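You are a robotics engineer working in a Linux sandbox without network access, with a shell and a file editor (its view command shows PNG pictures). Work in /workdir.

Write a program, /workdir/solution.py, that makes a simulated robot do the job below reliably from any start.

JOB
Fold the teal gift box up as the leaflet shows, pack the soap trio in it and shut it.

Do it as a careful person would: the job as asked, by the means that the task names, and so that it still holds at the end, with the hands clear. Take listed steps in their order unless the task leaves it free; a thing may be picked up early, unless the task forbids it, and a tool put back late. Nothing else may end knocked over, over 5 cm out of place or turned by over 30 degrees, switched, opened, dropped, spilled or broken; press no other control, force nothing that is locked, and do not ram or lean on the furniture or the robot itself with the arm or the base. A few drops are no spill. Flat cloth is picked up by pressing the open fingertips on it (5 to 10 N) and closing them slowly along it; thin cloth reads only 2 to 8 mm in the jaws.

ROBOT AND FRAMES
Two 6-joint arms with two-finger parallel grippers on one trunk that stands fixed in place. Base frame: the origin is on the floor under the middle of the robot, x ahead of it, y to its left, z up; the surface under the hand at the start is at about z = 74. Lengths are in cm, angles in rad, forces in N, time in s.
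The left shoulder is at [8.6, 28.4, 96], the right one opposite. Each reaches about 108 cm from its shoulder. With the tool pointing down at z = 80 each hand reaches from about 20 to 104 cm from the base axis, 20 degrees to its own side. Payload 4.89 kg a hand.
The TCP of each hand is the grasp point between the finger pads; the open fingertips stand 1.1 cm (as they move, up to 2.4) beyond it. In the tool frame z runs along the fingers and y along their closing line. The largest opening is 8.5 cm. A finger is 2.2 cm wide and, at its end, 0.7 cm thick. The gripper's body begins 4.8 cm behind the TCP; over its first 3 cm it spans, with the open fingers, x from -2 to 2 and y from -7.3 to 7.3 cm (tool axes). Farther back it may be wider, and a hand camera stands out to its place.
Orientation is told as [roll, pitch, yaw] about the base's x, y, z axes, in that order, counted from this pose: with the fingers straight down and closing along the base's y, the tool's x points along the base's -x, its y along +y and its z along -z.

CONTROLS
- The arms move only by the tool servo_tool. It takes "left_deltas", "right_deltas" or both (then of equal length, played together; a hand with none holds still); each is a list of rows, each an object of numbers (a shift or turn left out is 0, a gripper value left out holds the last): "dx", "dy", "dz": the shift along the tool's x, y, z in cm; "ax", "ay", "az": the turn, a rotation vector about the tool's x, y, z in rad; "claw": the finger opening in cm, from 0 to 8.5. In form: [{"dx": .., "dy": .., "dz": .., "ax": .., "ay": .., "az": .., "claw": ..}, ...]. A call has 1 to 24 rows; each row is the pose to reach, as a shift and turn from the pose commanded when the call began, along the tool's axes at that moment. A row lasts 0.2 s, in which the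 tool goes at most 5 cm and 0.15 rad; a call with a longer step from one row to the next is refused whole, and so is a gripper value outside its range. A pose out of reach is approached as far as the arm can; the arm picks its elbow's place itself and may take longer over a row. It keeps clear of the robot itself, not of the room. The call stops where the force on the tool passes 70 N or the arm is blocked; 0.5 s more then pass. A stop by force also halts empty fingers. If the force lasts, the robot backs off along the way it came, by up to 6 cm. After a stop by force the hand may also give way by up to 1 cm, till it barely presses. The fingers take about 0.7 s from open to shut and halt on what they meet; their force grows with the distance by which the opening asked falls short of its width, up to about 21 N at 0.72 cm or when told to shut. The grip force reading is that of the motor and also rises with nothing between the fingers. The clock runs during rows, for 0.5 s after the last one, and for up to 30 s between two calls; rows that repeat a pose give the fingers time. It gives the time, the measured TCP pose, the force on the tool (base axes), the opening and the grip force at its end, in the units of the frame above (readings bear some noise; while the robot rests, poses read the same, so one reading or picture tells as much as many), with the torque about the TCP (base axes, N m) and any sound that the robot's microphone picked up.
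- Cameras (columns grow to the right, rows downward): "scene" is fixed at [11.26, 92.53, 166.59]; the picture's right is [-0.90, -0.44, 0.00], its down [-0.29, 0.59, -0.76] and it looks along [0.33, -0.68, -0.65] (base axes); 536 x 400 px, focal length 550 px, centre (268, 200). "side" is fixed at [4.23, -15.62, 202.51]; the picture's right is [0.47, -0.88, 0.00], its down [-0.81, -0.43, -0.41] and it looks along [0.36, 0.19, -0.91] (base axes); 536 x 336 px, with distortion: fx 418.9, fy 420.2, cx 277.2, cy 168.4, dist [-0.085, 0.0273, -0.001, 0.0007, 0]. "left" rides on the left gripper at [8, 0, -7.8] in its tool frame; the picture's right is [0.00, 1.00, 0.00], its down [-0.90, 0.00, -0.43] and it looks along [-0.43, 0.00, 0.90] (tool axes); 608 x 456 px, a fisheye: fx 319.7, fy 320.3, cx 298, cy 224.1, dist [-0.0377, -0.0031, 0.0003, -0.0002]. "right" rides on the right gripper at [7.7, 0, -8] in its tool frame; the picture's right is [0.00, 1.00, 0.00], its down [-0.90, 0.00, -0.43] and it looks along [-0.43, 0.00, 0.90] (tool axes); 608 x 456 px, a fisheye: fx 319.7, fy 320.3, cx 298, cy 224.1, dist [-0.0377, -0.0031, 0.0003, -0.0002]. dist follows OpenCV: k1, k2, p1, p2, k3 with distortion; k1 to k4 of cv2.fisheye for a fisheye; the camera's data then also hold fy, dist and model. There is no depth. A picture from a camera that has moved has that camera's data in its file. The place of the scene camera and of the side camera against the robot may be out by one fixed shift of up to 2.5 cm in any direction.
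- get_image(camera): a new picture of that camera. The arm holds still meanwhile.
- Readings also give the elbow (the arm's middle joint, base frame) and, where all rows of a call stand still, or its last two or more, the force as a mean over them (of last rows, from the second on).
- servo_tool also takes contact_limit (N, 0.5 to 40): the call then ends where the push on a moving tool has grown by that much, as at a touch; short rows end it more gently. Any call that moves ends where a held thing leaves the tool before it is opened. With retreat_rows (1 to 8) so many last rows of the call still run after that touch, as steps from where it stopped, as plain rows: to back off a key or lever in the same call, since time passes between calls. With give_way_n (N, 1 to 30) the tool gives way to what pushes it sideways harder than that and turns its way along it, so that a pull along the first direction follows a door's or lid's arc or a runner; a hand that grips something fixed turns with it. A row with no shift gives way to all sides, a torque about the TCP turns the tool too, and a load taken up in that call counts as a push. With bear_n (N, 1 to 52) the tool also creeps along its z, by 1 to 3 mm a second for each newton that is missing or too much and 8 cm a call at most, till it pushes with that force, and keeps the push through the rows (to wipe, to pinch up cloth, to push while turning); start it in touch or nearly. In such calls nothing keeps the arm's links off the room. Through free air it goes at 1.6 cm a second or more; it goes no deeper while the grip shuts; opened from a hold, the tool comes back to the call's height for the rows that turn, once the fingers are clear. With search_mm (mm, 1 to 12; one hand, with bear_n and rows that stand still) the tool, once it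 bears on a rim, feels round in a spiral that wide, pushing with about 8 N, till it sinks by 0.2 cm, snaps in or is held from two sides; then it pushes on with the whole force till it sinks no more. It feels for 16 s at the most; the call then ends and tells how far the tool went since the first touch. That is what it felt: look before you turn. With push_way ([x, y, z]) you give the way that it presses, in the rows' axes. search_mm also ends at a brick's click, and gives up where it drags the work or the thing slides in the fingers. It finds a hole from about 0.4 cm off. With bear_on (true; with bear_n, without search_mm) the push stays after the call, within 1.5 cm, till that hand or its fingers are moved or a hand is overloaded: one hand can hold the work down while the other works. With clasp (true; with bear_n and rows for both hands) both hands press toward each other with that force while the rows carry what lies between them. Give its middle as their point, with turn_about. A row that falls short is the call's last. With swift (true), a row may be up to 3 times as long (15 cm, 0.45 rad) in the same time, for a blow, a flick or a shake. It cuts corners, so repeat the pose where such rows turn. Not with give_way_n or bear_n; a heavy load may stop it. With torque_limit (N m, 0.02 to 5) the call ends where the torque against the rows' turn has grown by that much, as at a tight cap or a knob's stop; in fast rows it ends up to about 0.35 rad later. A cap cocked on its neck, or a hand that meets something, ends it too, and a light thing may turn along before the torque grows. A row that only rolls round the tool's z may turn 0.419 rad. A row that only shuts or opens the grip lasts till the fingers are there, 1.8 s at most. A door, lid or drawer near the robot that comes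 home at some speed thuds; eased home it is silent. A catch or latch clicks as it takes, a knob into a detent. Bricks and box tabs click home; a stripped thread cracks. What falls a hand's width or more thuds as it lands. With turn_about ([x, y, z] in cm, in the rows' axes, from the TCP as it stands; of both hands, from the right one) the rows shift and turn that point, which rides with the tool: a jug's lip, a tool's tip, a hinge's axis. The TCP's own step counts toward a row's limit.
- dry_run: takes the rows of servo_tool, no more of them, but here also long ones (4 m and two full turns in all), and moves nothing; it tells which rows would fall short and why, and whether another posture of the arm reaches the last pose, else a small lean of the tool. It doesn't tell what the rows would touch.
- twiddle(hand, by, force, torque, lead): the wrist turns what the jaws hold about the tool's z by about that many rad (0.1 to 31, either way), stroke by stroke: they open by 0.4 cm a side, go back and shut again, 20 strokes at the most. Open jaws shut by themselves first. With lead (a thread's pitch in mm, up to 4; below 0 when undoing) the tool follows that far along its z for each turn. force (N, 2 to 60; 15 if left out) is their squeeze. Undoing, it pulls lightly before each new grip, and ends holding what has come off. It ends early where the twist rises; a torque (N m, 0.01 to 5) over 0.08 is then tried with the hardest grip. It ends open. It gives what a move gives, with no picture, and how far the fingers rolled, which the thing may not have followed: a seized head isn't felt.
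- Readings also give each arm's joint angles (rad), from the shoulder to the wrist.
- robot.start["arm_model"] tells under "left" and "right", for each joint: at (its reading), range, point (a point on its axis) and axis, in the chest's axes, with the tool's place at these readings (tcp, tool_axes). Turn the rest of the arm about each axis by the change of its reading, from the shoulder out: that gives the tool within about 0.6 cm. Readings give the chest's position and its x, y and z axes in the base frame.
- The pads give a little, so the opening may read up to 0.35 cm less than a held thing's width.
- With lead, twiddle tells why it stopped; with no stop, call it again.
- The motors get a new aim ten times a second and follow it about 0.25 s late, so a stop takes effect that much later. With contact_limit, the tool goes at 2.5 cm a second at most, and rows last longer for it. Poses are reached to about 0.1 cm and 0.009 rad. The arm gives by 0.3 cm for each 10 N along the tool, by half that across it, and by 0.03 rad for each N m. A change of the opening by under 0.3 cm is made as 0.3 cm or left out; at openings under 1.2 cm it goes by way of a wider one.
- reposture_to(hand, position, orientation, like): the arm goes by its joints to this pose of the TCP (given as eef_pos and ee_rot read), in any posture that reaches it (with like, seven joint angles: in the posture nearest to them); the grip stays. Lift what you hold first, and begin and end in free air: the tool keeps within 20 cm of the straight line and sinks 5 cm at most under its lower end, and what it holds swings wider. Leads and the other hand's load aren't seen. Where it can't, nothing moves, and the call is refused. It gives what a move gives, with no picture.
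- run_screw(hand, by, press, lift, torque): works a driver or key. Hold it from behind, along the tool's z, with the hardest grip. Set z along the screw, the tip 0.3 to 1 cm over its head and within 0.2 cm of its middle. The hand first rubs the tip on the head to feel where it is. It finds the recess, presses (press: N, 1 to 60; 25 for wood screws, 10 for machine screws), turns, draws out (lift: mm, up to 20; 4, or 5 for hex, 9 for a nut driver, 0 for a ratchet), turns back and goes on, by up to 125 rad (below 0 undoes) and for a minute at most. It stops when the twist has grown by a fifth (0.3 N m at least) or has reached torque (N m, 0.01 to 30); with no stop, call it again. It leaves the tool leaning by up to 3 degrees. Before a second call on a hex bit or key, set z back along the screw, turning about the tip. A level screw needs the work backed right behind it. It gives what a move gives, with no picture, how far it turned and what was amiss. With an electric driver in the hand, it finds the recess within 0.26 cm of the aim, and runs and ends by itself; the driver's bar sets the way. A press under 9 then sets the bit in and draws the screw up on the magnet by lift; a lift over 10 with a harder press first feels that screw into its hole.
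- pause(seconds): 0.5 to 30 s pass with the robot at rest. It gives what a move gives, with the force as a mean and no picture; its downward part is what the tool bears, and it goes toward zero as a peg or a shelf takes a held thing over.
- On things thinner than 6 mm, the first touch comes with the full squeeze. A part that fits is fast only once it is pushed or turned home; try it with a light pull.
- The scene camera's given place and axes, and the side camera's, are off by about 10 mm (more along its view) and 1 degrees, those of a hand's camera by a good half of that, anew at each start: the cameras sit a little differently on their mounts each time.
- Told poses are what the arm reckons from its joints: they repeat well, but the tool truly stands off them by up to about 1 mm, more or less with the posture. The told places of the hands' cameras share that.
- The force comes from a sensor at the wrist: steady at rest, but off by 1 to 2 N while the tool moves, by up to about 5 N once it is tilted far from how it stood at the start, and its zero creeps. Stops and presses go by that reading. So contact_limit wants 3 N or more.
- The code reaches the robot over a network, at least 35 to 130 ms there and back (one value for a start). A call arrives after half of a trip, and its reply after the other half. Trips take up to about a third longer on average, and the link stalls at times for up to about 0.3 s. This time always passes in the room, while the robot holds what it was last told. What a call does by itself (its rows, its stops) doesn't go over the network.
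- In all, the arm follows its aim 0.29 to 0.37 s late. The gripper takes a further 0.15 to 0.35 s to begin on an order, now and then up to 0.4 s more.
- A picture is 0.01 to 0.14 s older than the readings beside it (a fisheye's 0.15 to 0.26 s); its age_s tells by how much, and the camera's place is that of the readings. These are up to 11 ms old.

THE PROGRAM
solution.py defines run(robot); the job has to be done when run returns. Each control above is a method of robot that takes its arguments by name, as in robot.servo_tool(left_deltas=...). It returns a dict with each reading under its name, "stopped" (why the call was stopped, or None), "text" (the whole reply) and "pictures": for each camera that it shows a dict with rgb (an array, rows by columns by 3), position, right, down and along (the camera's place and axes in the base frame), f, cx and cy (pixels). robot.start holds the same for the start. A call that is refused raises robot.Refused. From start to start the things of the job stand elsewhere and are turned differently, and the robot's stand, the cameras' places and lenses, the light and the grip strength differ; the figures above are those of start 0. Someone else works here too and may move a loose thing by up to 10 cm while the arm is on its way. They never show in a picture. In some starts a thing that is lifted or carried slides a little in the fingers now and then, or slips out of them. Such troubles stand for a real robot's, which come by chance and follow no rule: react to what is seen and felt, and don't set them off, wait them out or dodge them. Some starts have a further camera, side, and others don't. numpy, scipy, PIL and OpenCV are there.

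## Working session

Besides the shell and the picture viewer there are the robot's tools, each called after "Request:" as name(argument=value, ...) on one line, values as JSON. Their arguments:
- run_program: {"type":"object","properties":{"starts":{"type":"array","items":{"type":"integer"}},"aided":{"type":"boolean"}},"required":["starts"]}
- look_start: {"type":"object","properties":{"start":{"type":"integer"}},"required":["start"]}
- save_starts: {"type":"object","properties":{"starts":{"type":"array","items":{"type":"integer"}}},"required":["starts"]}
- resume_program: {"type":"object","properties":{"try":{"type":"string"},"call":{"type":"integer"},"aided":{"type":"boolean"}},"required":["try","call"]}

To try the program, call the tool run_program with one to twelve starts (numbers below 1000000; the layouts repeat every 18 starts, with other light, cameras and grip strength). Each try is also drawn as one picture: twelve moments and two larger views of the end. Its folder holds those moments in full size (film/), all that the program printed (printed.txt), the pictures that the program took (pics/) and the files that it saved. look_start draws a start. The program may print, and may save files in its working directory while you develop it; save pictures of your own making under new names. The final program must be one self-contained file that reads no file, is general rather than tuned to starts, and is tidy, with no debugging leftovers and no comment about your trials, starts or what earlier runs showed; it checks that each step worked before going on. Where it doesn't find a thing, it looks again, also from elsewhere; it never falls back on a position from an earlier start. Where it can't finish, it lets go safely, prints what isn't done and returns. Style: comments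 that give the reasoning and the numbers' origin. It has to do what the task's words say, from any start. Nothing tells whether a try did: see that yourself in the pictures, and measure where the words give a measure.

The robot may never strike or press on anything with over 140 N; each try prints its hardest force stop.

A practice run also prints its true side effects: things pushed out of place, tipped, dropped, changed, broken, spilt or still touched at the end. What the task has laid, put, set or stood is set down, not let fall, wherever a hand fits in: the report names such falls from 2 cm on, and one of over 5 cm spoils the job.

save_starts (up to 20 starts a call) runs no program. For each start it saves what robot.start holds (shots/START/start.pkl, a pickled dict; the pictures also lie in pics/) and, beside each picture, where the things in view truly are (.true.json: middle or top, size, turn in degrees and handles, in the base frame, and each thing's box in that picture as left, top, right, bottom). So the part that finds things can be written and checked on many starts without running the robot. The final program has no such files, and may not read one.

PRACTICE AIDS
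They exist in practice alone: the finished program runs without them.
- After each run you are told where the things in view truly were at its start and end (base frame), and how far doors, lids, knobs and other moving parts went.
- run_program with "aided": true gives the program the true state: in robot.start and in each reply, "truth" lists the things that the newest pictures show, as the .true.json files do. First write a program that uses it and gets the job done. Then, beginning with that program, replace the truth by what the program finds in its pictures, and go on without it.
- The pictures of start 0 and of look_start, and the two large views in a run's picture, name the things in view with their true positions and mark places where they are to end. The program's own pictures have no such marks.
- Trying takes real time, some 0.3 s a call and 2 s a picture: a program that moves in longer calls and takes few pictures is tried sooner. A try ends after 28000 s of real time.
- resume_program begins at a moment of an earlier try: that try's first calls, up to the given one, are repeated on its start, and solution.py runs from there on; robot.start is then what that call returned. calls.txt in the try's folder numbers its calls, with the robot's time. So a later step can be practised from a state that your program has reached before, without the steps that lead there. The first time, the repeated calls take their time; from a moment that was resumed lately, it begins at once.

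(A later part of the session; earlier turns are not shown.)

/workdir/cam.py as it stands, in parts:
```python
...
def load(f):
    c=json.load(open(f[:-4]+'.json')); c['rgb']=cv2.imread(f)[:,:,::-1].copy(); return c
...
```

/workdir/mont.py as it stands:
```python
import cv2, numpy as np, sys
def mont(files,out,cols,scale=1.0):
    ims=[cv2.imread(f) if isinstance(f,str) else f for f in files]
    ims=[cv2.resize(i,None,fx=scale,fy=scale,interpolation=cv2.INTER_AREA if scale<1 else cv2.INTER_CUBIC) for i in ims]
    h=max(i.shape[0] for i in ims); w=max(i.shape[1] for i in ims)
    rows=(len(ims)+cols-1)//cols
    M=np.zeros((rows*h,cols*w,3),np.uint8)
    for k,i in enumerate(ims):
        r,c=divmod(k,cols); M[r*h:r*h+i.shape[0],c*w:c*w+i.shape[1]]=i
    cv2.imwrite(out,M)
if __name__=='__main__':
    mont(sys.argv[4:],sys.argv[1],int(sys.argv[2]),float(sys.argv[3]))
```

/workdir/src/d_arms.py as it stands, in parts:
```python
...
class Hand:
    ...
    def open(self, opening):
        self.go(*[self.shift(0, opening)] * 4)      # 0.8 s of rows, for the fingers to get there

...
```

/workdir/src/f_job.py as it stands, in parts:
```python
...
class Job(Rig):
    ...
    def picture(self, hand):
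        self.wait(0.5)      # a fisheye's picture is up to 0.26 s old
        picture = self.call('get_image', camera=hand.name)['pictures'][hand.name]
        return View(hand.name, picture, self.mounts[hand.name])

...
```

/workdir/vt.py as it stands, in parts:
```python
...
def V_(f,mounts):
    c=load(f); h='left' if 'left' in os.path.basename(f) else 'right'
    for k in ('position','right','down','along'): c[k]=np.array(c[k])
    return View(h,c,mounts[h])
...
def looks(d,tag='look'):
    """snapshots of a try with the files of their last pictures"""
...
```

```bash
cd /workdir && cat src/f_job.py src/g_run.py
```

```text
# ---------------------------------------------------------------------------------------------
# The job

# The creases of a side whose wall has clicked home.
LOCKED = {'outer': 90, 'top': 93, 'inner': 87, 'front ear': 90, 'back ear': 90}
SPRUNG = (50, 50, 60)       # the first three of them, where a creased flap stands free
SOAP_U = 29.5       # the soap waits this far to the right of the box: 6 cm beyond the flat flap


class Job(Rig):
    def __init__(self, robot):
        super().__init__(robot)
        self.left, self.right = self.hands['left'], self.hands['right']
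        self.mounts = {name: np.zeros(6) for name in HANDS}
        self.box = {**dict.fromkeys(NAMES[1:], 0.0), 'x': 55.0, 'y': 10.0, 'yaw': -90.0}
        self.soap = None            # x, y, yaw and the quality of that sighting
        self.span = None            # the free stretch of the table, in x
        self.views = []
        self.calibrated = self.carrying = self.packed = False
        self.expected = {}          # the angles that the running step aims at
        self.loose = set()          # the creases that are bent but not locked
        self.creased, self.locked = set(), set()    # the sides whose flap has got so far
        self.attempts = collections.Counter()

    # Looking

    def picture(self, hand):
        self.wait(0.5)      # a fisheye's picture is up to 0.26 s old
        picture = self.call('get_image', camera=hand.name)['pictures'][hand.name]
        return View(hand.name, picture, self.mounts[hand.name])

    def pictures(self, way):
        self.travel({self.left: [way], self.right: [way]})
        return [self.picture(self.left), self.picture(self.right)]

    def box_frame(self):
        self.set_frame(*[self.box[k] for k in POSE])

    def note_soap(self):
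        seen = sorted(filter(None, map(find_soap, self.views[-2:])), key=lambda soap: -soap[3])
        if seen and (seen[0][3] > 0.8 or not self.soap):
            self.soap = seen[0]
        # In the box a wall hides the soap's near end from either camera, so the mean is truer.
        if len(seen) == 2 and seen[1][3] > 0.8 and math.dist(seen[0][:2], seen[1][:2]) < 4:
            self.soap = (*np.mean([soap[:2] for soap in seen], 0), *self.soap[2:])

    def survey(self):
        """Finds the flat blank from above, over one stretch of the table after the other."""
        for x in (38, 62, 80, 50):
            for y in (0, None):
                self.set_frame(*((x, y) if y is not None else (self.box['x'], self.box['y'] / 2)), -90)
                self.views = self.pictures(((22, 0, 32), DOWN, 0))
                self.box = search(self.views, {**self.box, 'x': x + 10, 'y': 10}, 50, 180)
                if agreement(self.views, refine(self.views, self.box, reaches=(16, 8))) < 0.15:
                    break
            else:
                self.box = refine(self.views, self.box, reaches=(16, 8, 4, 2, 2),
                                  mounts=list(self.mounts.values()))
                if agreement(self.views, self.box) > 0.75:
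                    self.note_soap()
                    self.span = table_span(self.views, self.box, self.soap, 0)
                    return
        raise Setback('the flat box is not to be seen')

    def seek_soap(self):
        self.set_frame(self.box['x'], self.box['y'] / 2, -90)
        for place in ((22, 0, 32), (36, 0, 32), (30, 15, 32), (30, -10, 32)):
            self.views = self.pictures((place, DOWN, 0))
            self.note_soap()
            if self.soap:
                return
        raise Setback('the soap is not to be seen')

    def calibrate(self):
        """Views of the flat blank with the hands turned three ways tell the cameras' errors."""
        views = [view for way in (((16, 6, 20), ACROSS, 0), ((12, -2, 16), lean(45, 25, 80), 0), HOME)
                 for view in self.pictures(way)]
        self.box = refine(views, search(views, self.box, 12, 30), reaches=(16, 8, 4, 2, 2),
                          mounts=list(self.mounts.values()))
        self.calibrated = agreement(views, self.box) > 0.85
        self.span = table_span(views[::-1], self.box, self.soap, self.box['y'])

    def look(self):
        """Looks at the box from both sides, and brings what is known of it up to date."""
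        # Only a flat view shows whether a lid stands a few degrees proud of the walls.
        ways = [FLAT_VIEW, HOME] if self.expected.get('lid', 0) > 80 else [HOME]
        self.loose |= set(self.expected)
        for _ in range(3):
            place = self.box['x'], self.box['y']
            self.set_frame(*place, np.clip(self.box['yaw'], -100, -80))
            self.views = [view for way in ways for view in self.pictures(way)]
            self.box = estimate(self.views, self.box, self.expected, self.loose)
            if math.dist(place, (self.box['x'], self.box['y'])) < 4:    # else the hands follow it
                break
        self.expected = {}
        self.note_soap()
        # A side wall that is not locked springs back to about 55 degrees.
        self.locked |= {side for side in self.creased if self.box[f'{side} outer'] > 78}
        fixed = {f'{side} {name}': angle for side in self.locked for name, angle in LOCKED.items()}
        if len(self.locked) == 2:
            fixed.update(front=90, back=90)
        self.box.update(fixed)
        self.loose -= set(fixed)

    def confirm(self, hand):
        """With the box pinned, the free hand checks that it still lies where it was seen."""
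        view = self.picture(hand)
        box = refine([view], self.box, reaches=(4, 2, 2))
        if agreement([view], box) < 0.4:
            raise Setback('the box has been moved')
        self.box = box
        self.box_frame()

    # Making room

    def working_place(self):
        """Where the box has the table that the coming steps need, and is in reach."""
        near, far = self.span
        # The flat front wall takes 12.5 cm before the middle, and scooping the tuck flap 31.5 cm
        # behind it. For that step the front wall may overhang the table's edge a little.
        in_front = 12.5 if self.box['front'] < 25 else 4.5 if self.box['back'] < 25 else 8.5
        # An upright hand reaches 92 cm from its arm's foot, and needs 31 cm to work freely. A box
        # that lies far off is moved toward the right arm, which does the work behind it.
        x = max(near + in_front, min(far - 31.5, 54.5, max(near + 17, 38)))
        return x, -np.clip(x - 52, 0, 10)

    def misplaced(self):
        x, y = self.working_place()
        slack = 1 if self.box['front'] < 25 else 1.5 if self.box['back'] < 25 else 2.5
        return (abs(self.box['x'] - x) > slack or abs(self.box['y'] - y) > 2 * slack
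                or abs(wrap(self.box['yaw'] + 90)) > 4 * slack)

    def slide(self):
        """Drags the flat parts with a fingertip of each hand till the lid points straight ahead."""
        spots = [vec(*s, 0) for s in ((-12, 0), (12, 0), (-17, -2), (17, -2))]
        if not self.loose:
            spots += [vec(*s, 0) for s in ((0, -3), (0, 20), (-5, 16), (5, 16))]
        here, yaw = vec(self.box['x'], self.box['y'], 0), self.box['yaw']
        way, swing = vec(*self.working_place(), 0) - here, np.clip(wrap(-90 - yaw), -35, 35)
        # The card lags behind the fingertips: by a tenth of their way, and more in turning.
        lead, spin = 1.1 * way, 1.25 * swing + np.clip(swing, -4, 4)
        pairs = [(a, b) for a in spots for b in spots if 22 < np.linalg.norm(a - b) < 30]
        across = turn(Z, yaw + spin / 2)[1]     # side by side, the arms keep out of each other's way
        pair = max(pairs, key=lambda p: across @ (p[0] - p[1]) / np.linalg.norm(p[0] - p[1]))
        self.set_frame(*here[:2], -90)

        def at(hand, share, height):
            spot = pair[hand is self.right]
            p = turn(Z, yaw + share * spin) @ spot + share * lead + (CARD + height) * Z
            return tips_at(p @ hand.axes, DOWN)

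        def both(*stations):
            return {hand: [at(hand, *s) for s in stations] for hand in (self.left, self.right)}

        self.travel(both((0, 10)))
        if self.move(both((0, 0.6), (0, 0.6)), step=1, contact_limit=6):
            raise Setback('something is in the way of the sliding fingers')
        for hand in self.hands.values():
            hand.tare()
        # 0.3 cm too deep is a push of 10 N, which lets the pads take the card along.
        count = int(max(abs(spin) / 2.5, np.linalg.norm(lead) / 0.8, 4))
        self.move(both((0, 0), *[(k / count, -0.3) for k in range(count + 1)]))
        self.travel({hand: [hand.shift(10 * Z)] for hand in self.hands.values()})
        self.box.update(zip(POSE, (*(here + way)[:2], wrap(yaw + swing))))

    # The soap

    def soap_frame(self):
        """The box's frame, or the one that it is about to be slid to."""
        if self.creased or not self.misplaced():
            self.box_frame()
        else:
            self.set_frame(*self.working_place(), -90)

    def soap_in_frame(self):
        return (soap_corners(*self.soap[:3]) - self.origin) @ self.axes

    def soap_in_the_way(self):
        # Scooping the right flap takes the table up to 25 cm from the middle.
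        self.soap_frame()
        corners = self.soap_in_frame()
        return corners[:, 0].min() < 25.3 or corners[:, 0].max() > 45 or abs(corners[:, 1]).max() > 24

    def soap_packed(self):
        # The wings come down 7.3 cm from the middle, and the tuck flap needs 1.3 cm at the front.
        self.box_frame()
        corners = self.soap_in_frame()
        return abs(corners[:, 0]).max() < 7.3 and -4.2 < corners[:, 1].min() < corners[:, 1].max() < 5.8

    def grip_soap(self):
        """Takes the soap across its middle and lifts it just clear of the table."""
        hand, camera = self.right, -135     # the camera's side is chosen within the wrist's range
        for _ in range(4):
            x, y, yaw, _ = self.soap
            self.set_frame(x, y, camera + wrap(yaw - camera, 180))
            hand.travel(((0, 0, 15), ACROSS, 8.5))
            self.soap = find_soap(self.picture(hand))
            if not self.soap:
                break
            if self.soap[3] < 0.85 or math.dist(self.soap[:2], (x, y)) > 2:
                continue
            self.set_frame(*self.soap[:2], camera + wrap(self.soap[2] - camera, 180))
            hand.travel(((0, 0, 9), ACROSS, 6.8))
            if hand.go(((0, 0, 3), ACROSS), step=1, contact_limit=4):
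                break
            hand.open(0)
            self.carrying = True
            self.check_grip()
            hand.go(hand.shift(1.2 * Z), step=0.6)
            return
        raise Setback('the soap could not be gripped')

    def check_grip(self):
        if abs(self.right.read('width') - SOAP[1]) > 0.6:
            self.carrying, self.soap = False, None
            raise Setback('the soap is not in the hand')

    def set_soap_down(self):
        """Lowers the soap till it bears: 8 N also lay it flat if it has tilted in the fingers."""
        hand = self.right
        p, R = hand.aim
        if not hand.go(((*p[:2], min(p[2], 5.5)), R), step=0.6, contact_limit=6):
            hand.go(((*p[:2], 2.6), R), step=0.15, contact_limit=8)
        if hand.position[2] > 6.5:      # it has met a wall's top, so it goes down beside the box
            hand.go(((*p[:2], 11.5), R), ((SOAP_U, 0, 11.5), R), ((SOAP_U, 0, 5.5), R), step=2)
            hand.go(((SOAP_U, 0, 2.6), R), step=0.15, contact_limit=8)
        hand.go(*[(hand.position, R, 6.3)] * 4)
        self.carrying = False
        hand.travel(hand.shift(8 * Z), hand.shift(12 * Z, 8.5))
        self.soap = find_soap(self.picture(hand))

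    def park_soap(self):
        """Sets the soap down to the right of the box's working place, out of the fingers' way."""
        self.grip_soap()
        self.soap_frame()
        self.right.go(((SOAP_U, 3, 4.2), DOWN), step=1.5, swing=0.08)
        self.check_grip()
        self.set_soap_down()

    def pack_soap(self):
        hand = self.right
        self.grip_soap()
        self.box_frame()
        if hand.position[0] > 20:
            hand.go(((20, -0.5, 4.2), ACROSS), step=1.5, swing=0.08)
            self.check_grip()
            # If it meets the table too soon it has slid down the fingers, and is gripped afresh.
            if hand.go(((20, -0.5, 3.35), ACROSS), step=0.15, contact_limit=4):
                raise Setback('the soap has slid in the fingers')
        self.confirm(self.left)
        # The soap passes 3 cm over the walls: that is more than it can slide without falling.
        hand.go(((*hand.aim[0][:2], 11.5), hand.aim[1]), ((0, -0.5, 11.5), ACROSS), step=2)
        self.check_grip()
        self.set_soap_down()
        hand.travel(((12, -3, 20), ACROSS))

    # The leaflet's steps. A crease rests at about 0.58 of the angle that it was bent to.

    def front_wall(self):
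        self.expected = {'front': 90, 'left front ear': -18, 'right front ear': -18}
        top = min(155 + 6 * self.attempts['front wall'], 168)
        if self.box['front'] < 25:
            raise_front_wall(self.right, self.left, top)
        else:
            with self.pinned('right') as hand:
                self.right_front_wall(hand, top, 10)

    def right_front_wall(self, hand, top, seconds):
        hand.travel(tips_at((6, -14, 10), DOWN), tips_at((2.7, -13, 1.2), DOWN))
        press_front_wall(hand, top, seconds)

    def tuck_handle(self):
        self.expected = {'tuck': 65}
        raise_tuck(self.right, self.left)

    def back_wall(self):
        self.expected = {'back': 88, 'lid': 0, 'tuck': 5, 'left back ear': -16, 'right back ear': -16}
        if self.box['back'] < 25:
            raise_back_wall(self.right, self.left, 152)
        else:
            with self.pinned('right') as hand:
                press_back_wall(hand, min(150 + 5 * self.attempts['back wall'], 162), 10)

    @contextlib.contextmanager
    def pinned(self, side):
        """Gives the hand of a side, while the other holds the box by its flap or finished wall."""
        worker, holder = self.hands[side], self.hands[OTHER[side]]
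        if holder.name in self.locked:
            hold_wall(holder, 20, -3.2, 3.3)
        else:
            pin_side_flap(holder)
        self.confirm(worker)
        yield worker
        worker.travel(HOME)
        leave_wall(holder) if holder.name in self.locked else unpin(holder)

    def ears(self, side):
        ends = [(end, name) for end, name in ((1, f'{side} back ear'), (-1, f'{side} front ear'))
                if self.box[name] < 78]
        self.expected = {'front': 85, 'back': 85, **{name: 90 for _, name in ends}}
        with self.pinned(side) as hand:
            for end, _ in ends:
                bend_ear(hand, end, min(160 + 4 * self.attempts[f'{side} ears'], 168))

    def square_walls(self):
        """Folding the ears in pushes their walls outward; the side walls need them upright."""
        self.expected = {'front': 88, 'back': 88}
        with self.pinned('right') as hand:
            if self.box['front'] < 86:
                self.right_front_wall(hand, 95, 1)
            if self.box['back'] < 86:
                press_back_wall(hand, 87, 1)

    def side_wall(self, side):
        worker, holder = self.hands[side], self.hands[OTHER[side]]
        creases = [f'{side} {name}' for name in ('outer', 'top', 'inner')]
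        # The holder works from within the box, where the flap cannot tip it over.
        if holder.name in self.locked:
            hold_wall(holder, 30, -1.2, 1)
        else:
            pin(holder, (3, -1), lean(40, 26, 70), 30)
        self.confirm(worker)
        if side not in self.creased:
            self.expected = dict(zip(creases, SPRUNG))
            crease_side_flap(worker, flat=sum(self.box[name] for name in creases) < 20)
            self.creased.add(side)
        self.box.update(zip(creases, SPRUNG))
        self.expected = {**dict(zip(creases, LOCKED.values())), 'front': 88, 'back': 88}
        close_side_wall(worker)
        worker.travel(HOME)
        leave_wall(holder) if holder.name in self.locked else unpin(holder, 9)

    def lid_back(self):
        self.expected = {'lid': -20}
        with self.pinned('right') as hand:
            open_lid(hand, -45 - 8 * self.attempts['open lid'])

    def tuck(self):
        self.expected = {'lid': -5, 'tuck': 70}
        with self.pinned('right') as hand:
            bend_tuck(hand, self.box['lid'], self.box['tuck'], 120)

    def wing(self, side):
        self.expected = {'lid': -5, 'tuck': 58, f'{side} wing': 100}
        with self.pinned(side) as hand:
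            bend_wing(hand, self.box['lid'] + 2, 0.2)

    def shut(self):
        self.expected = {'lid': 90, 'tuck': 88}
        if self.box['lid'] > 65:
            press_lid(self.right)
        else:
            shut_lid(self.right, self.box['lid'])

    # The order of the steps

    def next_step(self):
        """The first step that the last look does not show as done: name, method, arguments."""
        box, attempts = self.box, self.attempts
        if not self.span:
            return 'find box', self.survey
        if self.packed and box['lid'] > 65:
            return None if box['lid'] > 86 else ('shut lid', self.shut)
        if not self.soap and not self.packed:
            return 'find soap', self.seek_soap
        if 'right' not in self.locked and self.soap_in_the_way():
            return 'set soap aside', self.park_soap
        if not self.creased and not self.loose & {'left outer', 'right outer'} and self.misplaced():
            return 'slide box', self.slide
        if not self.calibrated:
            return 'calibrate', self.calibrate
        if not self.creased:
            # Ears that are folded in keep their wall from being bent any farther.
            if box['front'] < (82 if not attempts['right ears'] else 25):
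                return 'front wall', self.front_wall
            if box['back'] < 25 and box['tuck'] < 45:
                return 'raise tuck flap', self.tuck_handle
            if box['back'] < (82 if not attempts['right ears'] else 25):
                return 'back wall', self.back_wall
            for side in ('right', 'left'):
                if min(box[f'{side} front ear'], box[f'{side} back ear']) < 78:
                    return f'{side} ears', self.ears, side
            if min(box['front'], box['back']) < (85 if not attempts['square walls'] else 76):
                return 'square walls', self.square_walls
        for side in ('right', 'left'):
            if side not in self.locked:
                return f'{side} side wall', self.side_wall, side
        self.packed = self.packed or self.soap_packed()
        if not self.packed:
            return ('open lid', self.lid_back) if box['lid'] > -10 else ('pack soap', self.pack_soap)
        if box['tuck'] < 45:
            return 'tuck flap', self.tuck
        for side in ('right', 'left'):
            if box[f'{side} wing'] < 92:
                return f'{side} wing', self.wing, side
        return 'shut lid', self.shut

    def let_go(self):
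        """Sets down what is carried and draws both hands out, the one that pins the box last."""
        if self.carrying:
            self.box_frame()
            self.set_soap_down()
        for hand in sorted(self.hands.values(), key=lambda hand: hand.force[2]):
            hand.resync()
            p, R, width = hand.position, hand.aim[1], hand.read('width')
            if p[2] < 22:
                hand.go(*[(p, R, min(width + 2, 8.5) if width > 0.15 else 0)] * 4)
                p = p - 8 * R[:, 2]
                hand.travel((p, R), ((*p[:2], max(p[2], 24)), R))

    def attempt(self, name, step, *arguments):
        try:
            self.box_frame()
            step(*arguments)
        except (Setback, self.robot.Refused) as trouble:
            print(f'{name}: {trouble}')
            self.let_go()
        self.attempts[name] += 1
        if name not in ('find box', 'find soap'):
            self.look()

    def work(self):
        """Gives None when the job is done, else the name of the step that would not work."""
        while step := self.next_step():
            if self.attempts[step[0]] >= (15 if step[0] == 'slide box' else 6):
                return step[0]
            self.attempt(*step)
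        return None


def run(robot):
    job = Job(robot)
    try:
        failed = job.work()
    except (Setback, robot.Refused) as trouble:
        failed = f'getting the hands clear ({trouble})'
        with contextlib.suppress(Setback, robot.Refused):
            job.let_go()
    print(f'Not done: "{failed}" and what follows it.' if failed else 'The box is folded, packed and shut.')
```

```bash
cd /workdir && cat t2.py vt.py ed.py mk.py sm.py lg.sh; ls runs/062_start0/pics | head -50; ls runs | tail -30
```

```text
from vt import *
fs=sorted(glob.glob('runs/062_start0/pics/*right.png'))[3:7]
S=looks('runs/062_start0')[0]
for f in fs: print(f,find_soap(V_(f,S['mounts'])))
v=V_(fs[1],S['mounts']); im=v.picture['rgb'][:,:,::-1].copy(); m=im.copy(); m[v.pink]=(255,0,0)
mont([im[50:330,150:450],m[50:330,150:450]],'v/a.png',2,1.3)
# offline vision test helpers
import json, glob, os, time, numpy as np, cv2
exec(''.join(open(f'/workdir/src/{f}.py').read() for f in ('a_head','b_model','c_see')))
from cam import load, ortho
from mont import mont
np.set_printoptions(suppress=True,precision=2,linewidth=200)
def V_(f,mounts):
    c=load(f); h='left' if 'left' in os.path.basename(f) else 'right'
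    for k in ('position','right','down','along'): c[k]=np.array(c[k])
    return View(h,c,mounts[h])
FLAT={**dict.fromkeys(NAMES[1:],0.),'x':55.,'y':10.,'yaw':-90.}
def draw(v,state,scale=2,panels=None):
    im=cv2.resize(np.ascontiguousarray(v.picture['rgb'][:,:,::-1]),None,fx=scale,fy=scale,interpolation=cv2.INTER_CUBIC)
    e=Edges(v,state); f=e.find(2)
    for p,k in zip(e.pixels,f): cv2.circle(im,tuple(np.int32(np.round(((p+.5)*scale-.5)*16)).tolist()),20,(0,255,0) if k else (0,0,255),-1,cv2.LINE_AA,4)
    return im
def looks(d,tag='look'):
    """snapshots of a try with the files of their last pictures"""
    S=[json.loads(l) for l in open(d+'/snap.jsonl')]
    calls=[l for l in open(d+'/calls.txt').read().strip().split('\n') if l[:1].isdigit()]
    fs=sorted((f for f in glob.glob(d+'/pics/*.png') if not os.path.basename(f).startswith('000')),key=lambda f:int(os.path.basename(f).split('_')[0]))
    out=[]; step=''
    for s in S:
        if s['tag'].startswith('begin'): step=s['tag'][6:]
        if s['tag']!=tag: continue
        k=s['npic'] if 'npic' in s else sum('get_image' in l for l in calls[:s['n']])
        s['files']=fs[k-s.get('nviews',2):k]; s['step']=step; s['mounts']={h:np.array(m) for h,m in s['mounts'].items()}; out.append(s)
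    return out
def short(k): return k if ' ' not in k else k[0].upper()+''.join(w[0] for w in k.split()[1:])
def fmt(s): return '(%.2f %.2f %.1f) '%(s['x'],s['y'],s['yaw'])+' '.join(f'{short(k)}={s[k]:.0f}' for k in NAMES[1:] if abs(s[k])>1.5)
def sub(f,a,b):
    f='/workdir/src/'+f; s=open(f).read(); assert s.count(a)==1,(f,a,s.count(a)); open(f,'w').write(s.replace(a,b))
def cut(f,a,b,new):
    f='/workdir/src/'+f; s=open(f).read(); assert s.count(a)==1,(f,a,s.count(a)); i=s.index(a); j=s.index(b,i) if b else len(s); open(f,'w').write(s[:i]+new+s[j:])
A,B,C,D,M,J='a_head.py','b_model.py','c_see.py','d_arms.py','e_moves.py','f_job.py'
#!/usr/bin/env python3
# mk.py final | mk.py [key=value ...]  (truth=0/1 last=step peeks=a,b  from=TRY first=step)
import sys, json, glob, py_compile
a=dict(x.split('=',1) for x in sys.argv[1:] if '=' in x)
src=''.join(open(f).read() for f in sorted(glob.glob('/workdir/src/[a-z]_*.py')))
if 'final' in sys.argv: src=src.rstrip()+'\n'
else:
    snap=None
    if 'from' in a:
        S=[json.loads(l) for l in open(f"/workdir/runs/{a['from']}/snap.jsonl")]
        snap=[s for s in S if s['tag']=='begin '+a['first']][int(a.get('nth',0))]
        L=open(f"/workdir/runs/{a['from']}/calls.txt").read().strip().split('\n')
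        print('resume call',snap['n'],'of',len(L))
        snap.pop('tsoap',0); snap.pop('truth',0); snap.update(eval(a.get('set','{}')))
    src+=f"MAXN={a.get('n',60)}\nLAST={a.get('last')!r}\nPEEKS={a.get('peeks','').split(',')!r}\nPEEK={a.get('cam','')!r}\nWATCH={a.get('watch','').split(',')!r}\nPEEKF={a.get('funcs','').split(',')!r}\nSNAP={snap!r}\n"+open('/workdir/src/dev.py').read()
open('/workdir/solution.py','w').write(src); py_compile.compile('/workdir/solution.py',doraise=True)
#!/usr/bin/env python3
# sm.py RUNNUMBER : one line per step where something is notable
import sys,glob,re,json
for d in sorted(glob.glob(f'/workdir/runs/{sys.argv[1]}_*'),key=lambda d:int(d.split('start')[-1])):
    try: T=open(d+'/log.txt').read()
    except: print(d,'no log'); continue
    o=[]; worst=1
    for part in T.split('==== ')[1:]:
        name=part.split('\n')[0]; n=''
        k=len(re.findall(r'scoop:\d+ .*\n.*scoop:\d+ . p=\[[^\]]* 2\.[789]\d? *\]',part))
        if k>1: n+=f' scoop x{k}'
        for m in re.findall(r'!!!! (.*)',part): n+=' !'+m[8:70]
        F=[(sum(float(x)**2 for x in f.split())**.5,w) for w,f in re.findall(r'\] (\w+:\d+) . p=\[.*?\] F=\[(.*?)\]',part) if not w.startswith(('pin:','hold_wall'))]
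        if F and max(F)[0]>33: n+=f' F{max(F)[0]:.0f}@{max(F)[1]}'
        seen=re.findall(r'SEEN +(.*) agree (\S+)',part)
        if seen:
            st=dict(re.findall(r'(\w+)=(-?\d+)',seen[-1][0])); ag=float(seen[-1][1]); worst=min(worst,ag)
            if ag<0.85: n+=f' agree {ag}'
            key={'front wall':['front'],'raise tuck flap':['tuck'],'back wall':['back'],'right ears':['Rfe','Rbe'],'left ears':['Lfe','Lbe','front','back'],'square walls':['front','back'],'open lid':['lid'],'tuck flap':['lid','tuck'],'right wing':['Rw'],'left wing':['Lw','lid','tuck'],'shut lid':['lid']}.get(name,[])
            n=(' '+'/'.join(st.get(q,'0') for q in key) if key else '')+n
        if 'side wall' in name: n+=' '+str(part.count('click'))+'c'+('' if len(re.findall('close_side_wall',part))<19 else ' extra')
        o.append(''.join(w[:2] if i else w[:5] for i,w in enumerate(name.split()))+n)
    print(d.split('/')[-1],'|',', '.join(o),'\n')
#!/bin/bash
# lg.sh RUN [FROM-step [TO-step]] : summary, or all lines of steps
if [ -z "$2" ]; then grep -E "====|SEEN|TRUTH|span|!!!!|heard" runs/$1/log.txt | sed -E 's/ tilt 0//; s/ stale \[\]//; s/  +/ /g' | cut -c1-190
else awk -v a="==== $2" -v n="${3:-1}" '$0==a{c++} /^====/{on=($0==a && c==n)} on' runs/$1/log.txt | sed -E 's/  +/ /g; s/stopped in //' | cut -c1-150; fi
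000_left.json
000_left.png
000_right.json
000_right.png
000_scene.json
000_scene.png
000_side.json
000_side.png
003_left.json
003_left.png
005_right.json
005_right.png
009_left.json
009_left.png
011_right.json
011_right.png
015_right.json
015_right.png
018_right.json
018_right.png
022_right.json
022_right.png
028_left.json
028_left.png
030_right.json
030_right.png
034_right.json
034_right.png
040_left.json
040_left.png
042_right.json
042_right.png
046_right.json
046_right.png
052_left.json
052_left.png
054_right.json
054_right.png
058_right.json
058_right.png
061_right.json
061_right.png
065_right.json
065_right.png
071_left.json
071_left.png
073_right.json
073_right.png
077_right.json
077_right.png
046_start1
047_start1
048_start1
049_start1
050_start1
051_start1
052_start1
053_start1
054_start1
055_start1
056_start11
056_start17
056_start6
056_start7
057_start1
058_start1
059_start1
060_start1
060_start11
060_start6
060_start7
061_start7
062_start0
062_start1
062_start13
062_start15
062_start4
062_start6
062_start7
062_start8
```

```bash
cd /workdir && cat src/dev.py; cat geo.py | head -120; ./sm.py 062
```

```text
# ---- development wrapper (not part of the final program)
import json, sys, traceback
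np.set_printoptions(suppress=True,precision=2,linewidth=250)
def log(*a):
    with open('log.txt','a') as f: print(*a,file=f)
TN={'front':'front wall','back':'back wall','lid':'lid','tuck':'tuck flap'}
for _h in HANDS:
    TN.update({f'{_h} front ear':f'{_h} front ear',f'{_h} back ear':f'{_h} back ear',f'{_h} wing':f'{_h} lid wing',f'{_h} outer':f'{_h} outer wall',f'{_h} top':f'{_h} wall top',f'{_h} inner':f'{_h} inner wall'})
def short(k): return k if ' ' not in k else k[0].upper()+''.join(w[0] for w in k.split()[1:])
def fmt(s): return '(%.2f %.2f %.1f) '%(s['x'],s['y'],s['yaw'])+' '.join(f'{short(k)}={s[k]:.0f}' for k in NAMES[1:] if abs(s[k])>1.5)
class Dev(Job):
    def __init__(s,robot):
        s.n=0; s.T={}; s.new={}; s.npic=0; s.peek=False
        super().__init__(robot)
    def call(s,control,**a):
        r=super().call(control,**a); s.n+=1
        if control=='get_image':
            s.npic+=1
            if 'truth' in r:
                tr=r['truth']; tr=tr['things'] if isinstance(tr,dict) else tr
                N={t['name'].replace('teal gift box ',''):t for t in tr}; s.T.update(N); s.new.update(N)
        elif control=='servo_tool':
            s.new={}
            f=sys._getframe(1)
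            while f.f_code.co_name in ('move','go','travel','open','bear','call','go_gently'): f=f.f_back
            o=f'  [{s.n}] {f.f_code.co_name}:{f.f_lineno}'
            for h in s.hands.values():
                if h.name+'_deltas' in a: o+=f" {h.name[0]} p={h.position} F={h.force.round(1)} w={h.read('width')}"
            hd=re.findall(r'^heard.*',r['text'],re.M)
            log(o,hd or '',(r['stopped'] or '')[:90])
            if s.peek and 'truth' in r and f.f_code.co_name in PEEKF:
                for c in PEEK.split('+'):
                    q=s.robot.get_image(camera=c); s.n+=1; s.npic+=1
                    tr=q['truth']; tr=tr['things'] if isinstance(tr,dict) else tr
                    N={t['name'].replace('teal gift box ',''):t for t in tr}; s.T.update(N); s.new.update(N)
                log('        ',' '.join(f"{short(k)}={s.new[n]['now']:.0f}" for k,n in TN.items() if n in s.new and any(w in k for w in WATCH)))
        return r
    def truth(s):
        if 'teal gift box' not in s.T: return None
        b=s.T['teal gift box']; a=math.radians(b['yaw']); st=dict(s.box)
        loc={'front wall':(0,-5.63),'back wall':(0,5.65),'left outer wall':(-9.32,0),'right outer wall':(9.32,0),'teal gift box':(0,0)}
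        P=[v for k,v in loc.items() if k in s.new]; Q=[s.new[k].get('pivot',s.new[k]['centre'])[:2] for k in loc if k in s.new]
        o=b['centre'][:2]
        if len(P)>=3:
            P=np.array(P);Q=np.array(Q);p=P-P.mean(0);q=Q-Q.mean(0)
            a=math.atan2((p[:,0]*q[:,1]-p[:,1]*q[:,0]).sum(),(p*q).sum()); o=Q.mean(0)-turn(Z,math.degrees(a))[:2,:2]@P.mean(0)
        st.update(x=o[0],y=o[1],yaw=math.degrees(a))
        for k,n in TN.items():
            if n in s.T: st[k]=s.T[n]['now']
        return st
    KEEP=('box','soap','span','calibrated','packed')
    def snap(s,tag,**k):
        d={q:getattr(s,q) for q in s.KEEP}; d.update({q:sorted(getattr(s,q)) for q in ('loose','creased','locked')})
        with open('snap.jsonl','a') as f: print(json.dumps(dict(tag=tag,n=s.n,**d,attempts=s.attempts,mounts={h:m.tolist() for h,m in s.mounts.items()},truth=s.truth(),tsoap=s.T.get('soap trio'),npic=s.npic,fresh=[k for k,n in TN.items() if n in s.new],**k),default=lambda x:x.item()),file=f)
    def report(s):
        t=s.truth(); so=s.T.get('soap trio')
        log(f'[{s.n}] t={s.reply["clock"]:.0f} SEEN ',fmt(s.box),'agree %.2f'%agreement(s.views,s.box),'soap',s.soap and np.array(s.soap))
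        if t: log('      TRUTH ',fmt(t),'tilt',s.T['teal gift box']['tilt'],'soap',so and (so['centre'],so['yaw']),'stale',[short(k) for k in sorted(s.loose) if TN[k] not in s.new])
    def look(s):
        before,ex=dict(s.box),dict(s.expected)
        super().look(); s.report(); s.snap('look',before=before,expected=ex)
    def confirm(s,hand):
        super().confirm(hand); t=s.truth()
        log(f'[{s.n}] confirm',fmt(s.box)[:22],'truth',t and fmt(t)[:22])
    def let_go(s):
        log('!!!!',repr(sys.exc_info()[1])[:150]); super().let_go()
    def attempt(s,name,*a):
        log('====',name); s.peek=name in PEEKS; s.snap('begin '+name); s.order.append(name)
        super().attempt(name,*a)
        if name in ('find box','calibrate'): log('span',np.array(s.span),'mounts',s.mounts)
        if name=='find box': s.report()
        if name==LAST or len(s.order)>=MAXN: raise KeyboardInterrupt
def run(robot):
    j=Dev(robot); j.order=[]
    if SNAP:
        for q in j.KEEP: setattr(j,q,SNAP.get(q,q=='calibrated'))
        for q in ('loose','creased','locked'): setattr(j,q,set(SNAP.get(q,[])))
        j.attempts.update(SNAP.get('attempts',{}))
        for h in HANDS: j.mounts[h][:]=SNAP['mounts'][h]
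    try: print('result',j.work())
    except KeyboardInterrupt: pass
    except Exception as e:
        log(traceback.format_exc()[-900:]); print('FAILED',repr(e))
    print(', '.join(k+(f' x{n}' if n>1 else '') for k,n in collections.Counter(j.order).items()))
# offline clearance model: arms as capsules, gripper as boxes, blank as point cloud
import pickle, numpy as np, cv2
from lib import *
AM=pickle.load(open('/workdir/shots/0/start.pkl','rb'))['arm_model']
CH=A(0,0,96); J=[0,1,3,4,5,6]
def fk(h,q):
    m=AM[h]; R=np.eye(3); t=np.zeros(3); P=[];X=[]
    for j,a in zip(J,q):
        p=A(*m['point'][j]); ax=unit(m['axis'][j]); P.append(R@p+t+CH); X.append(R@ax)
        Q=Ro.from_rotvec(ax*(a-m['at'][j])).as_matrix(); t=t+R@(p-Q@p); R=R@Q
    return R@A(*m['tcp'])+t+CH, R@np.array(m['tool_axes']).T, P, X
def ik(h,p,R,q=None):
    q=np.array([AM[h]['at'][j] for j in J]) if q is None else q.copy()
    p0,Ra,_,_=fk(h,q); dv=Ro.from_matrix(R@Ra.T).as_rotvec()
    for f in list(np.linspace(0.05,1,20))+[1]*8:
        pt=p0+(p-p0)*f; Rt=Ro.from_rotvec(dv*f).as_matrix()@Ra
        c,Rc,P,X=fk(h,q); e=np.r_[pt-c,30*Ro.from_matrix(Rt@Rc.T).as_rotvec()]
        Jm=np.array([np.r_[np.cross(x,c-o),30*x] for o,x in zip(P,X)]).T
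        q+=np.linalg.solve(Jm.T@Jm+.01*np.eye(6),Jm.T@e)
    lim=min(min(a-AM[h]['range'][j][0],AM[h]['range'][j][1]-a) for j,a in zip(J,q))
    return q,np.linalg.norm(e),lim
def caps(h,q):
    c,R,P,X=fk(h,q); n=unit(P[1]-P[0]); z=R[:,2]
    off=(P[2]-P[1])@n; el=P[2]-n*off; w1=P[3]; fa=w1+n*((P[2]-w1)@n)
    w1c=w1+n*((P[5]-w1)@n); d=unit(P[5]-w1c)
    return [(P[0]-16*Z,P[0]+2*Z,6),(P[0],P[1]+1*n,6),(P[1],el,5.5),(el+1*n,P[2],6),(P[2],fa,4.3),(fa-1.5*n,w1c,4),(w1c-2*d,P[5],4),(P[5]-2*z,c-13*z,4)]
def boxes(w):
    t=tipz(w); B=[]; ym=6.5+1.3*w/8.5
    for s in (-1,1):
        f=lambda x,y0,y1,z0,z1:B.append((A(0,s*(y0+y1)/2,(z0+z1)/2),A(x,(y1-y0)/2,(z1-z0)/2)))
        f(1.1,w/2,w/2+.8,t-.5,t); f(1.1,w/2,w/2+1.3,t-4.2,t-.5)
        for k in range(5):
            z1=t-4.2-k*(t+3.3)/5; z0=z1-(t+3.3)/5
            f(1.5 if k<3 else 2,w/2*(1-k/5),w/2+2.7+(ym-w/2-2.7)*(k+.7)/5,z0,z1)
        f(2,0,ym,-9.3,-7.5)
    B+=[(A(0,0,-7),A(2,3,2.2)),(A(0,0,-11.7),A(3.6,3.6,2.5)),(A(8.4,0,-10.2),A(1.9,2.1,2.25)),(A(5,0,-12.5),A(2,1.5,1)),(A(-4.5,0,-10),A(1.5,2.5,2.2))]
    return B
def sdf(w,p,R,P,skip=0):
    Q=(P-p)@R; d=np.full(len(P),99.)
    for i,(c,hs) in enumerate(boxes(w)):
        if skip and i<16 and i%8<2: continue
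        q=np.abs(Q-c)-hs; d=np.minimum(d,np.linalg.norm(np.maximum(q,0),axis=1)+np.minimum(q.max(1),0))
    return d
def gpts(w,p,R):
    g=np.array([(a,b,c) for a in (-1,0,1) for b in (-1,0,1) for c in (-1,0,1)])
    return np.concatenate([c+g*hs for c,hs in boxes(w)])@R.T+p
def cpts(C): return np.concatenate([np.column_stack([np.linspace(a,b,12),np.full(12,r)]) for a,b,r in C])
def mir(P,s): return [(s*u,v) for u,v in P]
def panels(a):
    g=lambda k:a.get(k,0); out={}
    def child(T,pt,ax,deg):
        R,t=T; p=A(pt[0],pt[1],.14); Q=rv(ax,deg); return R@Q, t+R@(p-Q@p)
    def put(k,T,poly): out[k]=np.array([(u,v,.14) for u,v in poly])@T[0].T+T[1]
    I=(np.eye(3),np.zeros(3)); put('floor',I,[(-9.32,-5.63),(9.32,-5.63),(9.32,5.65),(-9.32,5.65)])
    for k,sv in (('F',-1),('B',1)):
        T=child(I,(0,5.64*sv),U*sv,g(k)); put(k,T,[(-8.99,5.64*sv),(8.99,5.64*sv),(8.99,10.94*sv),(-8.99,10.94*sv)])
        for n,s in (('L',-1),('R',1)):
            E=child(T,(8.99*s,0),-V*s,g(n+k+'e')); put(n+k+'e',E,[(s*u,sv*v) for u,v in ((8.99,5.85),(13.97,5.85),(13.97,9.05),(11.8,10.45),(8.99,10.65))])
    L=child(T,(0,10.95),U,g('lid')); put('lid',L,[(-8.19,10.95),(8.19,10.95),(8.19,21.92),(-8.19,21.92)])
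    put('tuck',child(L,(0,21.92),U,g('tuck')),[(-7.9,21.92),(7.9,21.92),(7.9,25),(6.4,26.55),(-6.4,26.55),(-7.9,25)])
    for n,s in (('L',-1),('R',1)):
        put(n+'w',child(L,(8.19*s,0),-V*s,g(n+'w')),mir([(8.19,11.3),(11,13),(12.5,15),(12.9,19.5),(8.19,21.3)],s))
        T=I
        for k,u0,u1,hv in (('o',9.32,14.62,5.8),('t',14.62,15.31,5.6),('i',15.31,20.35,5.3)):
            T=child(T,(u0*s,0),-V*s,g(n+k)); put(n+k,T,mir([(u0,-hv),(u1,-hv),(u1,hv),(u0,hv)],s))
    return out
def ppts(P):
    c=P.mean(0); E=np.concatenate([np.linspace(a,b,max(2,int(np.linalg.norm(a-b)/.5))) for a,b in zip(P,np.roll(P,-1,0))])
    return np.concatenate([c+(E-c)*f for f in (1,.8,.6,.4,.2)])
M0=rv(Z,-90)
def check(tag,L=None,Rr=None,ang={},O=(38,12,74),leaf=31,thr=1.5,out=None):
    O=A(*O); G={};s=tag+':'; PN=panels(ang)
    for h,x in (('left',L),('right',Rr)):
        if x is None: continue
        p,R,w=x; p=A(*p); q,e,lim=ik(h,O+M0@p,M0@R); C=[(M0.T@(a-O),M0.T@(b-O),r) for a,b,r in caps(h,q)]
        G[h]=(p,R,w,C,gpts(w,p,R)); s+=f" {h[0]}["+(f' UNREACH {e:.1f}' if e>.1 else '')+(f' lim {lim:.2f}' if lim<.3 else '')
        for k,P in PN.items():
            Q=ppts(P); d=sdf(w,p,R,Q,1).min()-.14
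            if d<thr: s+=f' {k}:{d:.1f}'
            d=sdf(w,p,R,Q).min()-.14
            if d<.3: s+=f' ({k}:{d:.1f})'
        S=cpts(C[4:]); Pn=np.r_[np.column_stack([G[h][4],np.zeros(len(G[h][4]))]),S]
        d=(Pn[:,2]-Pn[:,3])[27*16:].min()
        if d<3: s+=f' table:{d:.1f}'
        dl=np.maximum((leaf+Pn[:,2]*.36-Pn[:,1])*.94,Pn[:,2]-26.5)-Pn[:,3]
        if dl.min()<3: s+=f' leaf:{dl.min():.1f}'
        X=Pn[:,1]+O[0]-Pn[:,3]; db=np.maximum(X-15,Pn[:,2]-Pn[:,3]-7)
        if db.min()<4: s+=f' beam:{db.min():.1f}'
        S0=cpts(C[:3]); d=(np.linalg.norm(Pn[:,None,:3]-S0[None,:,:3],axis=2)-Pn[:,None,3]-S0[None,:,3])[np.r_[:len(G[h][4]),-24:0]].min()
        if d<5: s+=f' self:{d:.1f}'
        s+=']'
    if len(G)==2:
        a,b=G['left'],G['right']; Sa,Sb=cpts(a[3]),cpts(b[3])
        gg=min(sdf(a[2],a[0],a[1],b[4]).min(),sdf(b[2],b[0],b[1],a[4]).min())
        aa=(np.linalg.norm(Sa[:,None,:3]-Sb[None,:,:3],axis=2)-Sa[:,None,3]-Sb[None,:,3]).min()
        ga=min((sdf(a[2],a[0],a[1],Sb[:,:3])-Sb[:,3]).min(),(sdf(b[2],b[0],b[1],Sa[:,:3])-Sa[:,3]).min())
        s+=f' grip-grip {gg:.1f} grip-arm {ga:.1f} arm-arm {aa:.1f}'
    print(s)
062_start0 | findbo, setsoas !'the soap could not be gripped'), setsoas !'the soap could not be gripped'), setsoas !'the soap could not be gripped'), setsoas !'the soap could not be gripped'), setsoas !'the soap could not be gripped'), setsoas !'the soap could not be gripped') 

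062_start1 | findbo, setsoas, slidebo, calib, frontwa 19 !'stopped in row 4 (left hand): the force on the tool passed it, slidebo, frontwa 94, raisetufl 64, backwa 90, rightea 90/88, leftea 91/93/88/83, squarwa 88/92, rightsiwa 2c, leftsiwa 2c, openli -21, packso, tuckfl -5/68, rightwi 97, leftwi 102/-12/68, shutli 89 

062_start4 | findbo, setsoas, slidebo, calib, frontwa 88, raisetufl 64, backwa 90, rightea 90/92, leftea 90/90/84/83, squarwa 89/92, rightsiwa F34@close_side_wall:885 2c, leftsiwa F33@close_side_wall:885 2c, openli -21, packso, tuckfl -5/67, rightwi 98, leftwi 101/-11/64, shutli 90 

062_start6 | findbo, setsoas, slidebo, slidebo, calib, frontwa 89, slidebo, raisetufl 63, backwa 88, slidebo, rightea 88/88, leftea 92/89/84/82, squarwa 90/89, rightsiwa 2c, leftsiwa 2c, openli -21, packso, tuckfl -5/67, rightwi !'stopped in row 5 (right hand): the arm was blocked; the comma 

062_start7 | findbo, setsoas, slidebo, slidebo, slidebo, calib, frontwa 89 scoop x2, raisetufl 62, backwa 90, rightea 88/91, leftea 90/94/85/83, squarwa 90/92, rightsiwa F33@close_side_wall:885 2c, leftsiwa 2c, openli -21, packso, tuckfl -5/68, rightwi 99, leftwi 102/-11/69, shutli 89 

062_start8 | findbo, setsoas, slidebo, slidebo, calib, frontwa 88, slidebo, raisetufl 63, backwa 90, rightea 90/90, leftea 91/90/84/83, squarwa 89/92, rightsiwa 2c, leftsiwa 2c, openli -21, packso, tuckfl -5/68, rightwi !'stopped in row 8 (right hand): the arm was blocked; the comma 

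062_start13 | findbo, setsoas, slidebo, calib, frontwa 2 scoop x2 !'stopped in row 1 (left hand): the force on the tool passed it, slidebo, frontwa 93, raisetufl 64 scoop x2, backwa 90, rightea 95/91, leftea 95/91/88/84, squarwa 88/93, rightsiwa 2c, leftsiwa 2c, openli -20, packso, tuckfl -5/67, rightwi 99, leftwi 102/-10/67, shutli 89 

062_start15 | findbo, setsoas, slidebo, slidebo, calib, frontwa 90, raisetufl 60, backwa 88, rightea 90/89, leftea 91/91/85/80, squarwa 91/90, rightsiwa agree 0.82 2c, rightsiwa 0c extra, leftsiwa agree 0.75 2c, leftsiwa 0c extra, openli -21, packso, tuckfl -6/67, rightwi 101, leftwi 103/-11/68, shutli 90 
```

```bash
cd /workdir && cat > t3.py <<'E'
from vt import *
S=looks('runs/062_start0')[0]
out=[]
for f in ('015_right','018_right','030_right'):
    v=V_(f'runs/062_start0/pics/{f}.png',S['mounts']); im=v.picture['rgb'][:,:,::-1].copy()
    sh=np.uint8(np.clip(128-v.share*600,0,255)); 
    out+=[im,cv2.applyColorMap(sh,cv2.COLORMAP_JET)]
    print(f,np.percentile(v.share[v.wood],[0.1,1,5,50,95,99]))
mont(out,'v/a.png',2,0.8)
E
python3 t3.py; ls shots shots/0 shots/0/pics
```

```text
015_right [-0.08 -0.02 -0.01  0.    0.01  0.02]
018_right [-0.08 -0.02 -0.01  0.    0.01  0.02]
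030_right [-0.06 -0.02 -0.01  0.    0.01  0.02]
shots:
0
1
10
11
12
13
14
15
16
17
2
3
4
5
6
7
8
9

shots/0:
pics
start.pkl

shots/0/pics:
000_left.json
000_left.png
000_left.true.json
000_right.json
000_right.png
000_right.true.json
000_scene.json
000_scene.png
000_scene.true.json
000_side.json
000_side.png
000_side.true.json
```

View /workdir/v/a.png

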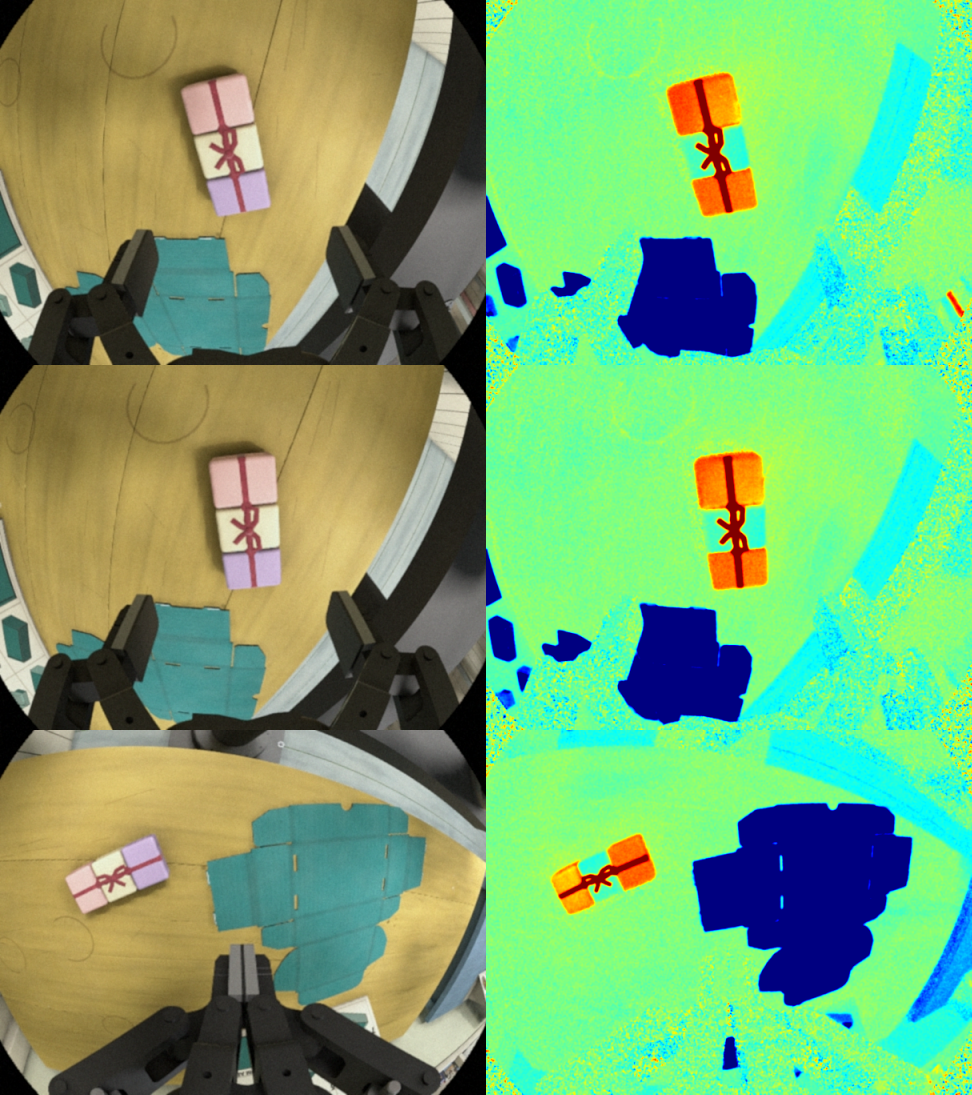

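Request:
save_starts(starts=[200,201,202,203,204,205,206,207,208,209,210,211,212,213,214,215,216,217,218,219])

```text
shots/200: start.pkl, pics/000_scene.true.json, pics/000_right.true.json, pics/000_left.true.json, pics/000_side.true.json
shots/201: start.pkl, pics/000_scene.true.json, pics/000_right.true.json, pics/000_left.true.json, pics/000_side.true.json
shots/202: start.pkl, pics/000_scene.true.json, pics/000_right.true.json, pics/000_left.true.json, pics/000_side.true.json
shots/203: start.pkl, pics/000_scene.true.json, pics/000_right.true.json, pics/000_left.true.json, pics/000_side.true.json
shots/204: start.pkl, pics/000_scene.true.json, pics/000_right.true.json, pics/000_left.true.json, pics/000_side.true.json
shots/205: start.pkl, pics/000_scene.true.json, pics/000_right.true.json, pics/000_left.true.json, pics/000_side.true.json
shots/206: start.pkl, pics/000_scene.true.json, pics/000_right.true.json, pics/000_left.true.json, pics/000_side.true.json
shots/207: start.pkl, pics/000_scene.true.json, pics/000_right.true.json, pics/000_left.true.json, pics/000_side.true.json
shots/208: start.pkl, pics/000_scene.true.json, pics/000_right.true.json, pics/000_left.true.json, pics/000_side.true.json
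shots/209: start.pkl, pics/000_scene.true.json, pics/000_right.true.json, pics/000_left.true.json, pics/000_side.true.json
shots/210: start.pkl, pics/000_scene.true.json, pics/000_right.true.json, pics/000_left.true.json, pics/000_side.true.json
shots/211: start.pkl, pics/000_scene.true.json, pics/000_right.true.json, pics/000_left.true.json, pics/000_side.true.json
shots/212: start.pkl, pics/000_scene.true.json, pics/000_right.true.json, pics/000_left.true.json, pics/000_side.true.json
shots/213: start.pkl, pics/000_scene.true.json, pics/000_right.true.json, pics/000_left.true.json, pics/000_side.true.json
shots/214: start.pkl, pics/000_scene.true.json, pics/000_right.true.json, pics/000_left.true.json, pics/000_side.true.json
shots/215: start.pkl, pics/000_scene.true.json, pics/000_right.true.json, pics/000_left.true.json, pics/000_side.true.json
shots/216: start.pkl, pics/000_scene.true.json, pics/000_right.true.json, pics/000_left.true.json, pics/000_side.true.json
shots/217: start.pkl, pics/000_scene.true.json, pics/000_right.true.json, pics/000_left.true.json, pics/000_side.true.json
shots/218: start.pkl, pics/000_scene.true.json, pics/000_right.true.json, pics/000_left.true.json, pics/000_side.true.json
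shots/219: start.pkl, pics/000_scene.true.json, pics/000_right.true.json, pics/000_left.true.json, pics/000_side.true.json
```

```bash
cd /workdir && python3 -c "
import json
d=json.load(open('shots/0/pics/000_right.true.json'))
print(type(d)); 
t=d['things'] if isinstance(d,dict) else d
for x in t:
    if x['name'] in ('soap trio','teal gift box') or 'teal' not in x['name']: print(x)
"
```

```text
<class 'dict'>
{'name': 'teal gift box', 'centre': [36.2, 11.1, 74.1], 'size': [18.6, 11.3, 0.3], 'yaw': -74.0, 'tilt': 0, 'foot_top_z': [74.0, 74.3], 'box': [454, -14, 582, 127]}
{'name': 'soap trio', 'centre': [38.7, -21.2, 75.4], 'size': [12.6, 5.4, 2.8], 'yaw': 115.0, 'tilt': 0, 'foot_top_z': [74.0, 76.8], 'box': [246, 2, 369, 85]}
{'name': 'leaflet', 'centre': [76.9, 11.1, 87.3], 'size': [42.0, 19.3, 26.5], 'yaw': -79.0, 'tilt': 0, 'foot_top_z': [74.0, 100.5], 'box': [355, 223, 636, 468]}
```

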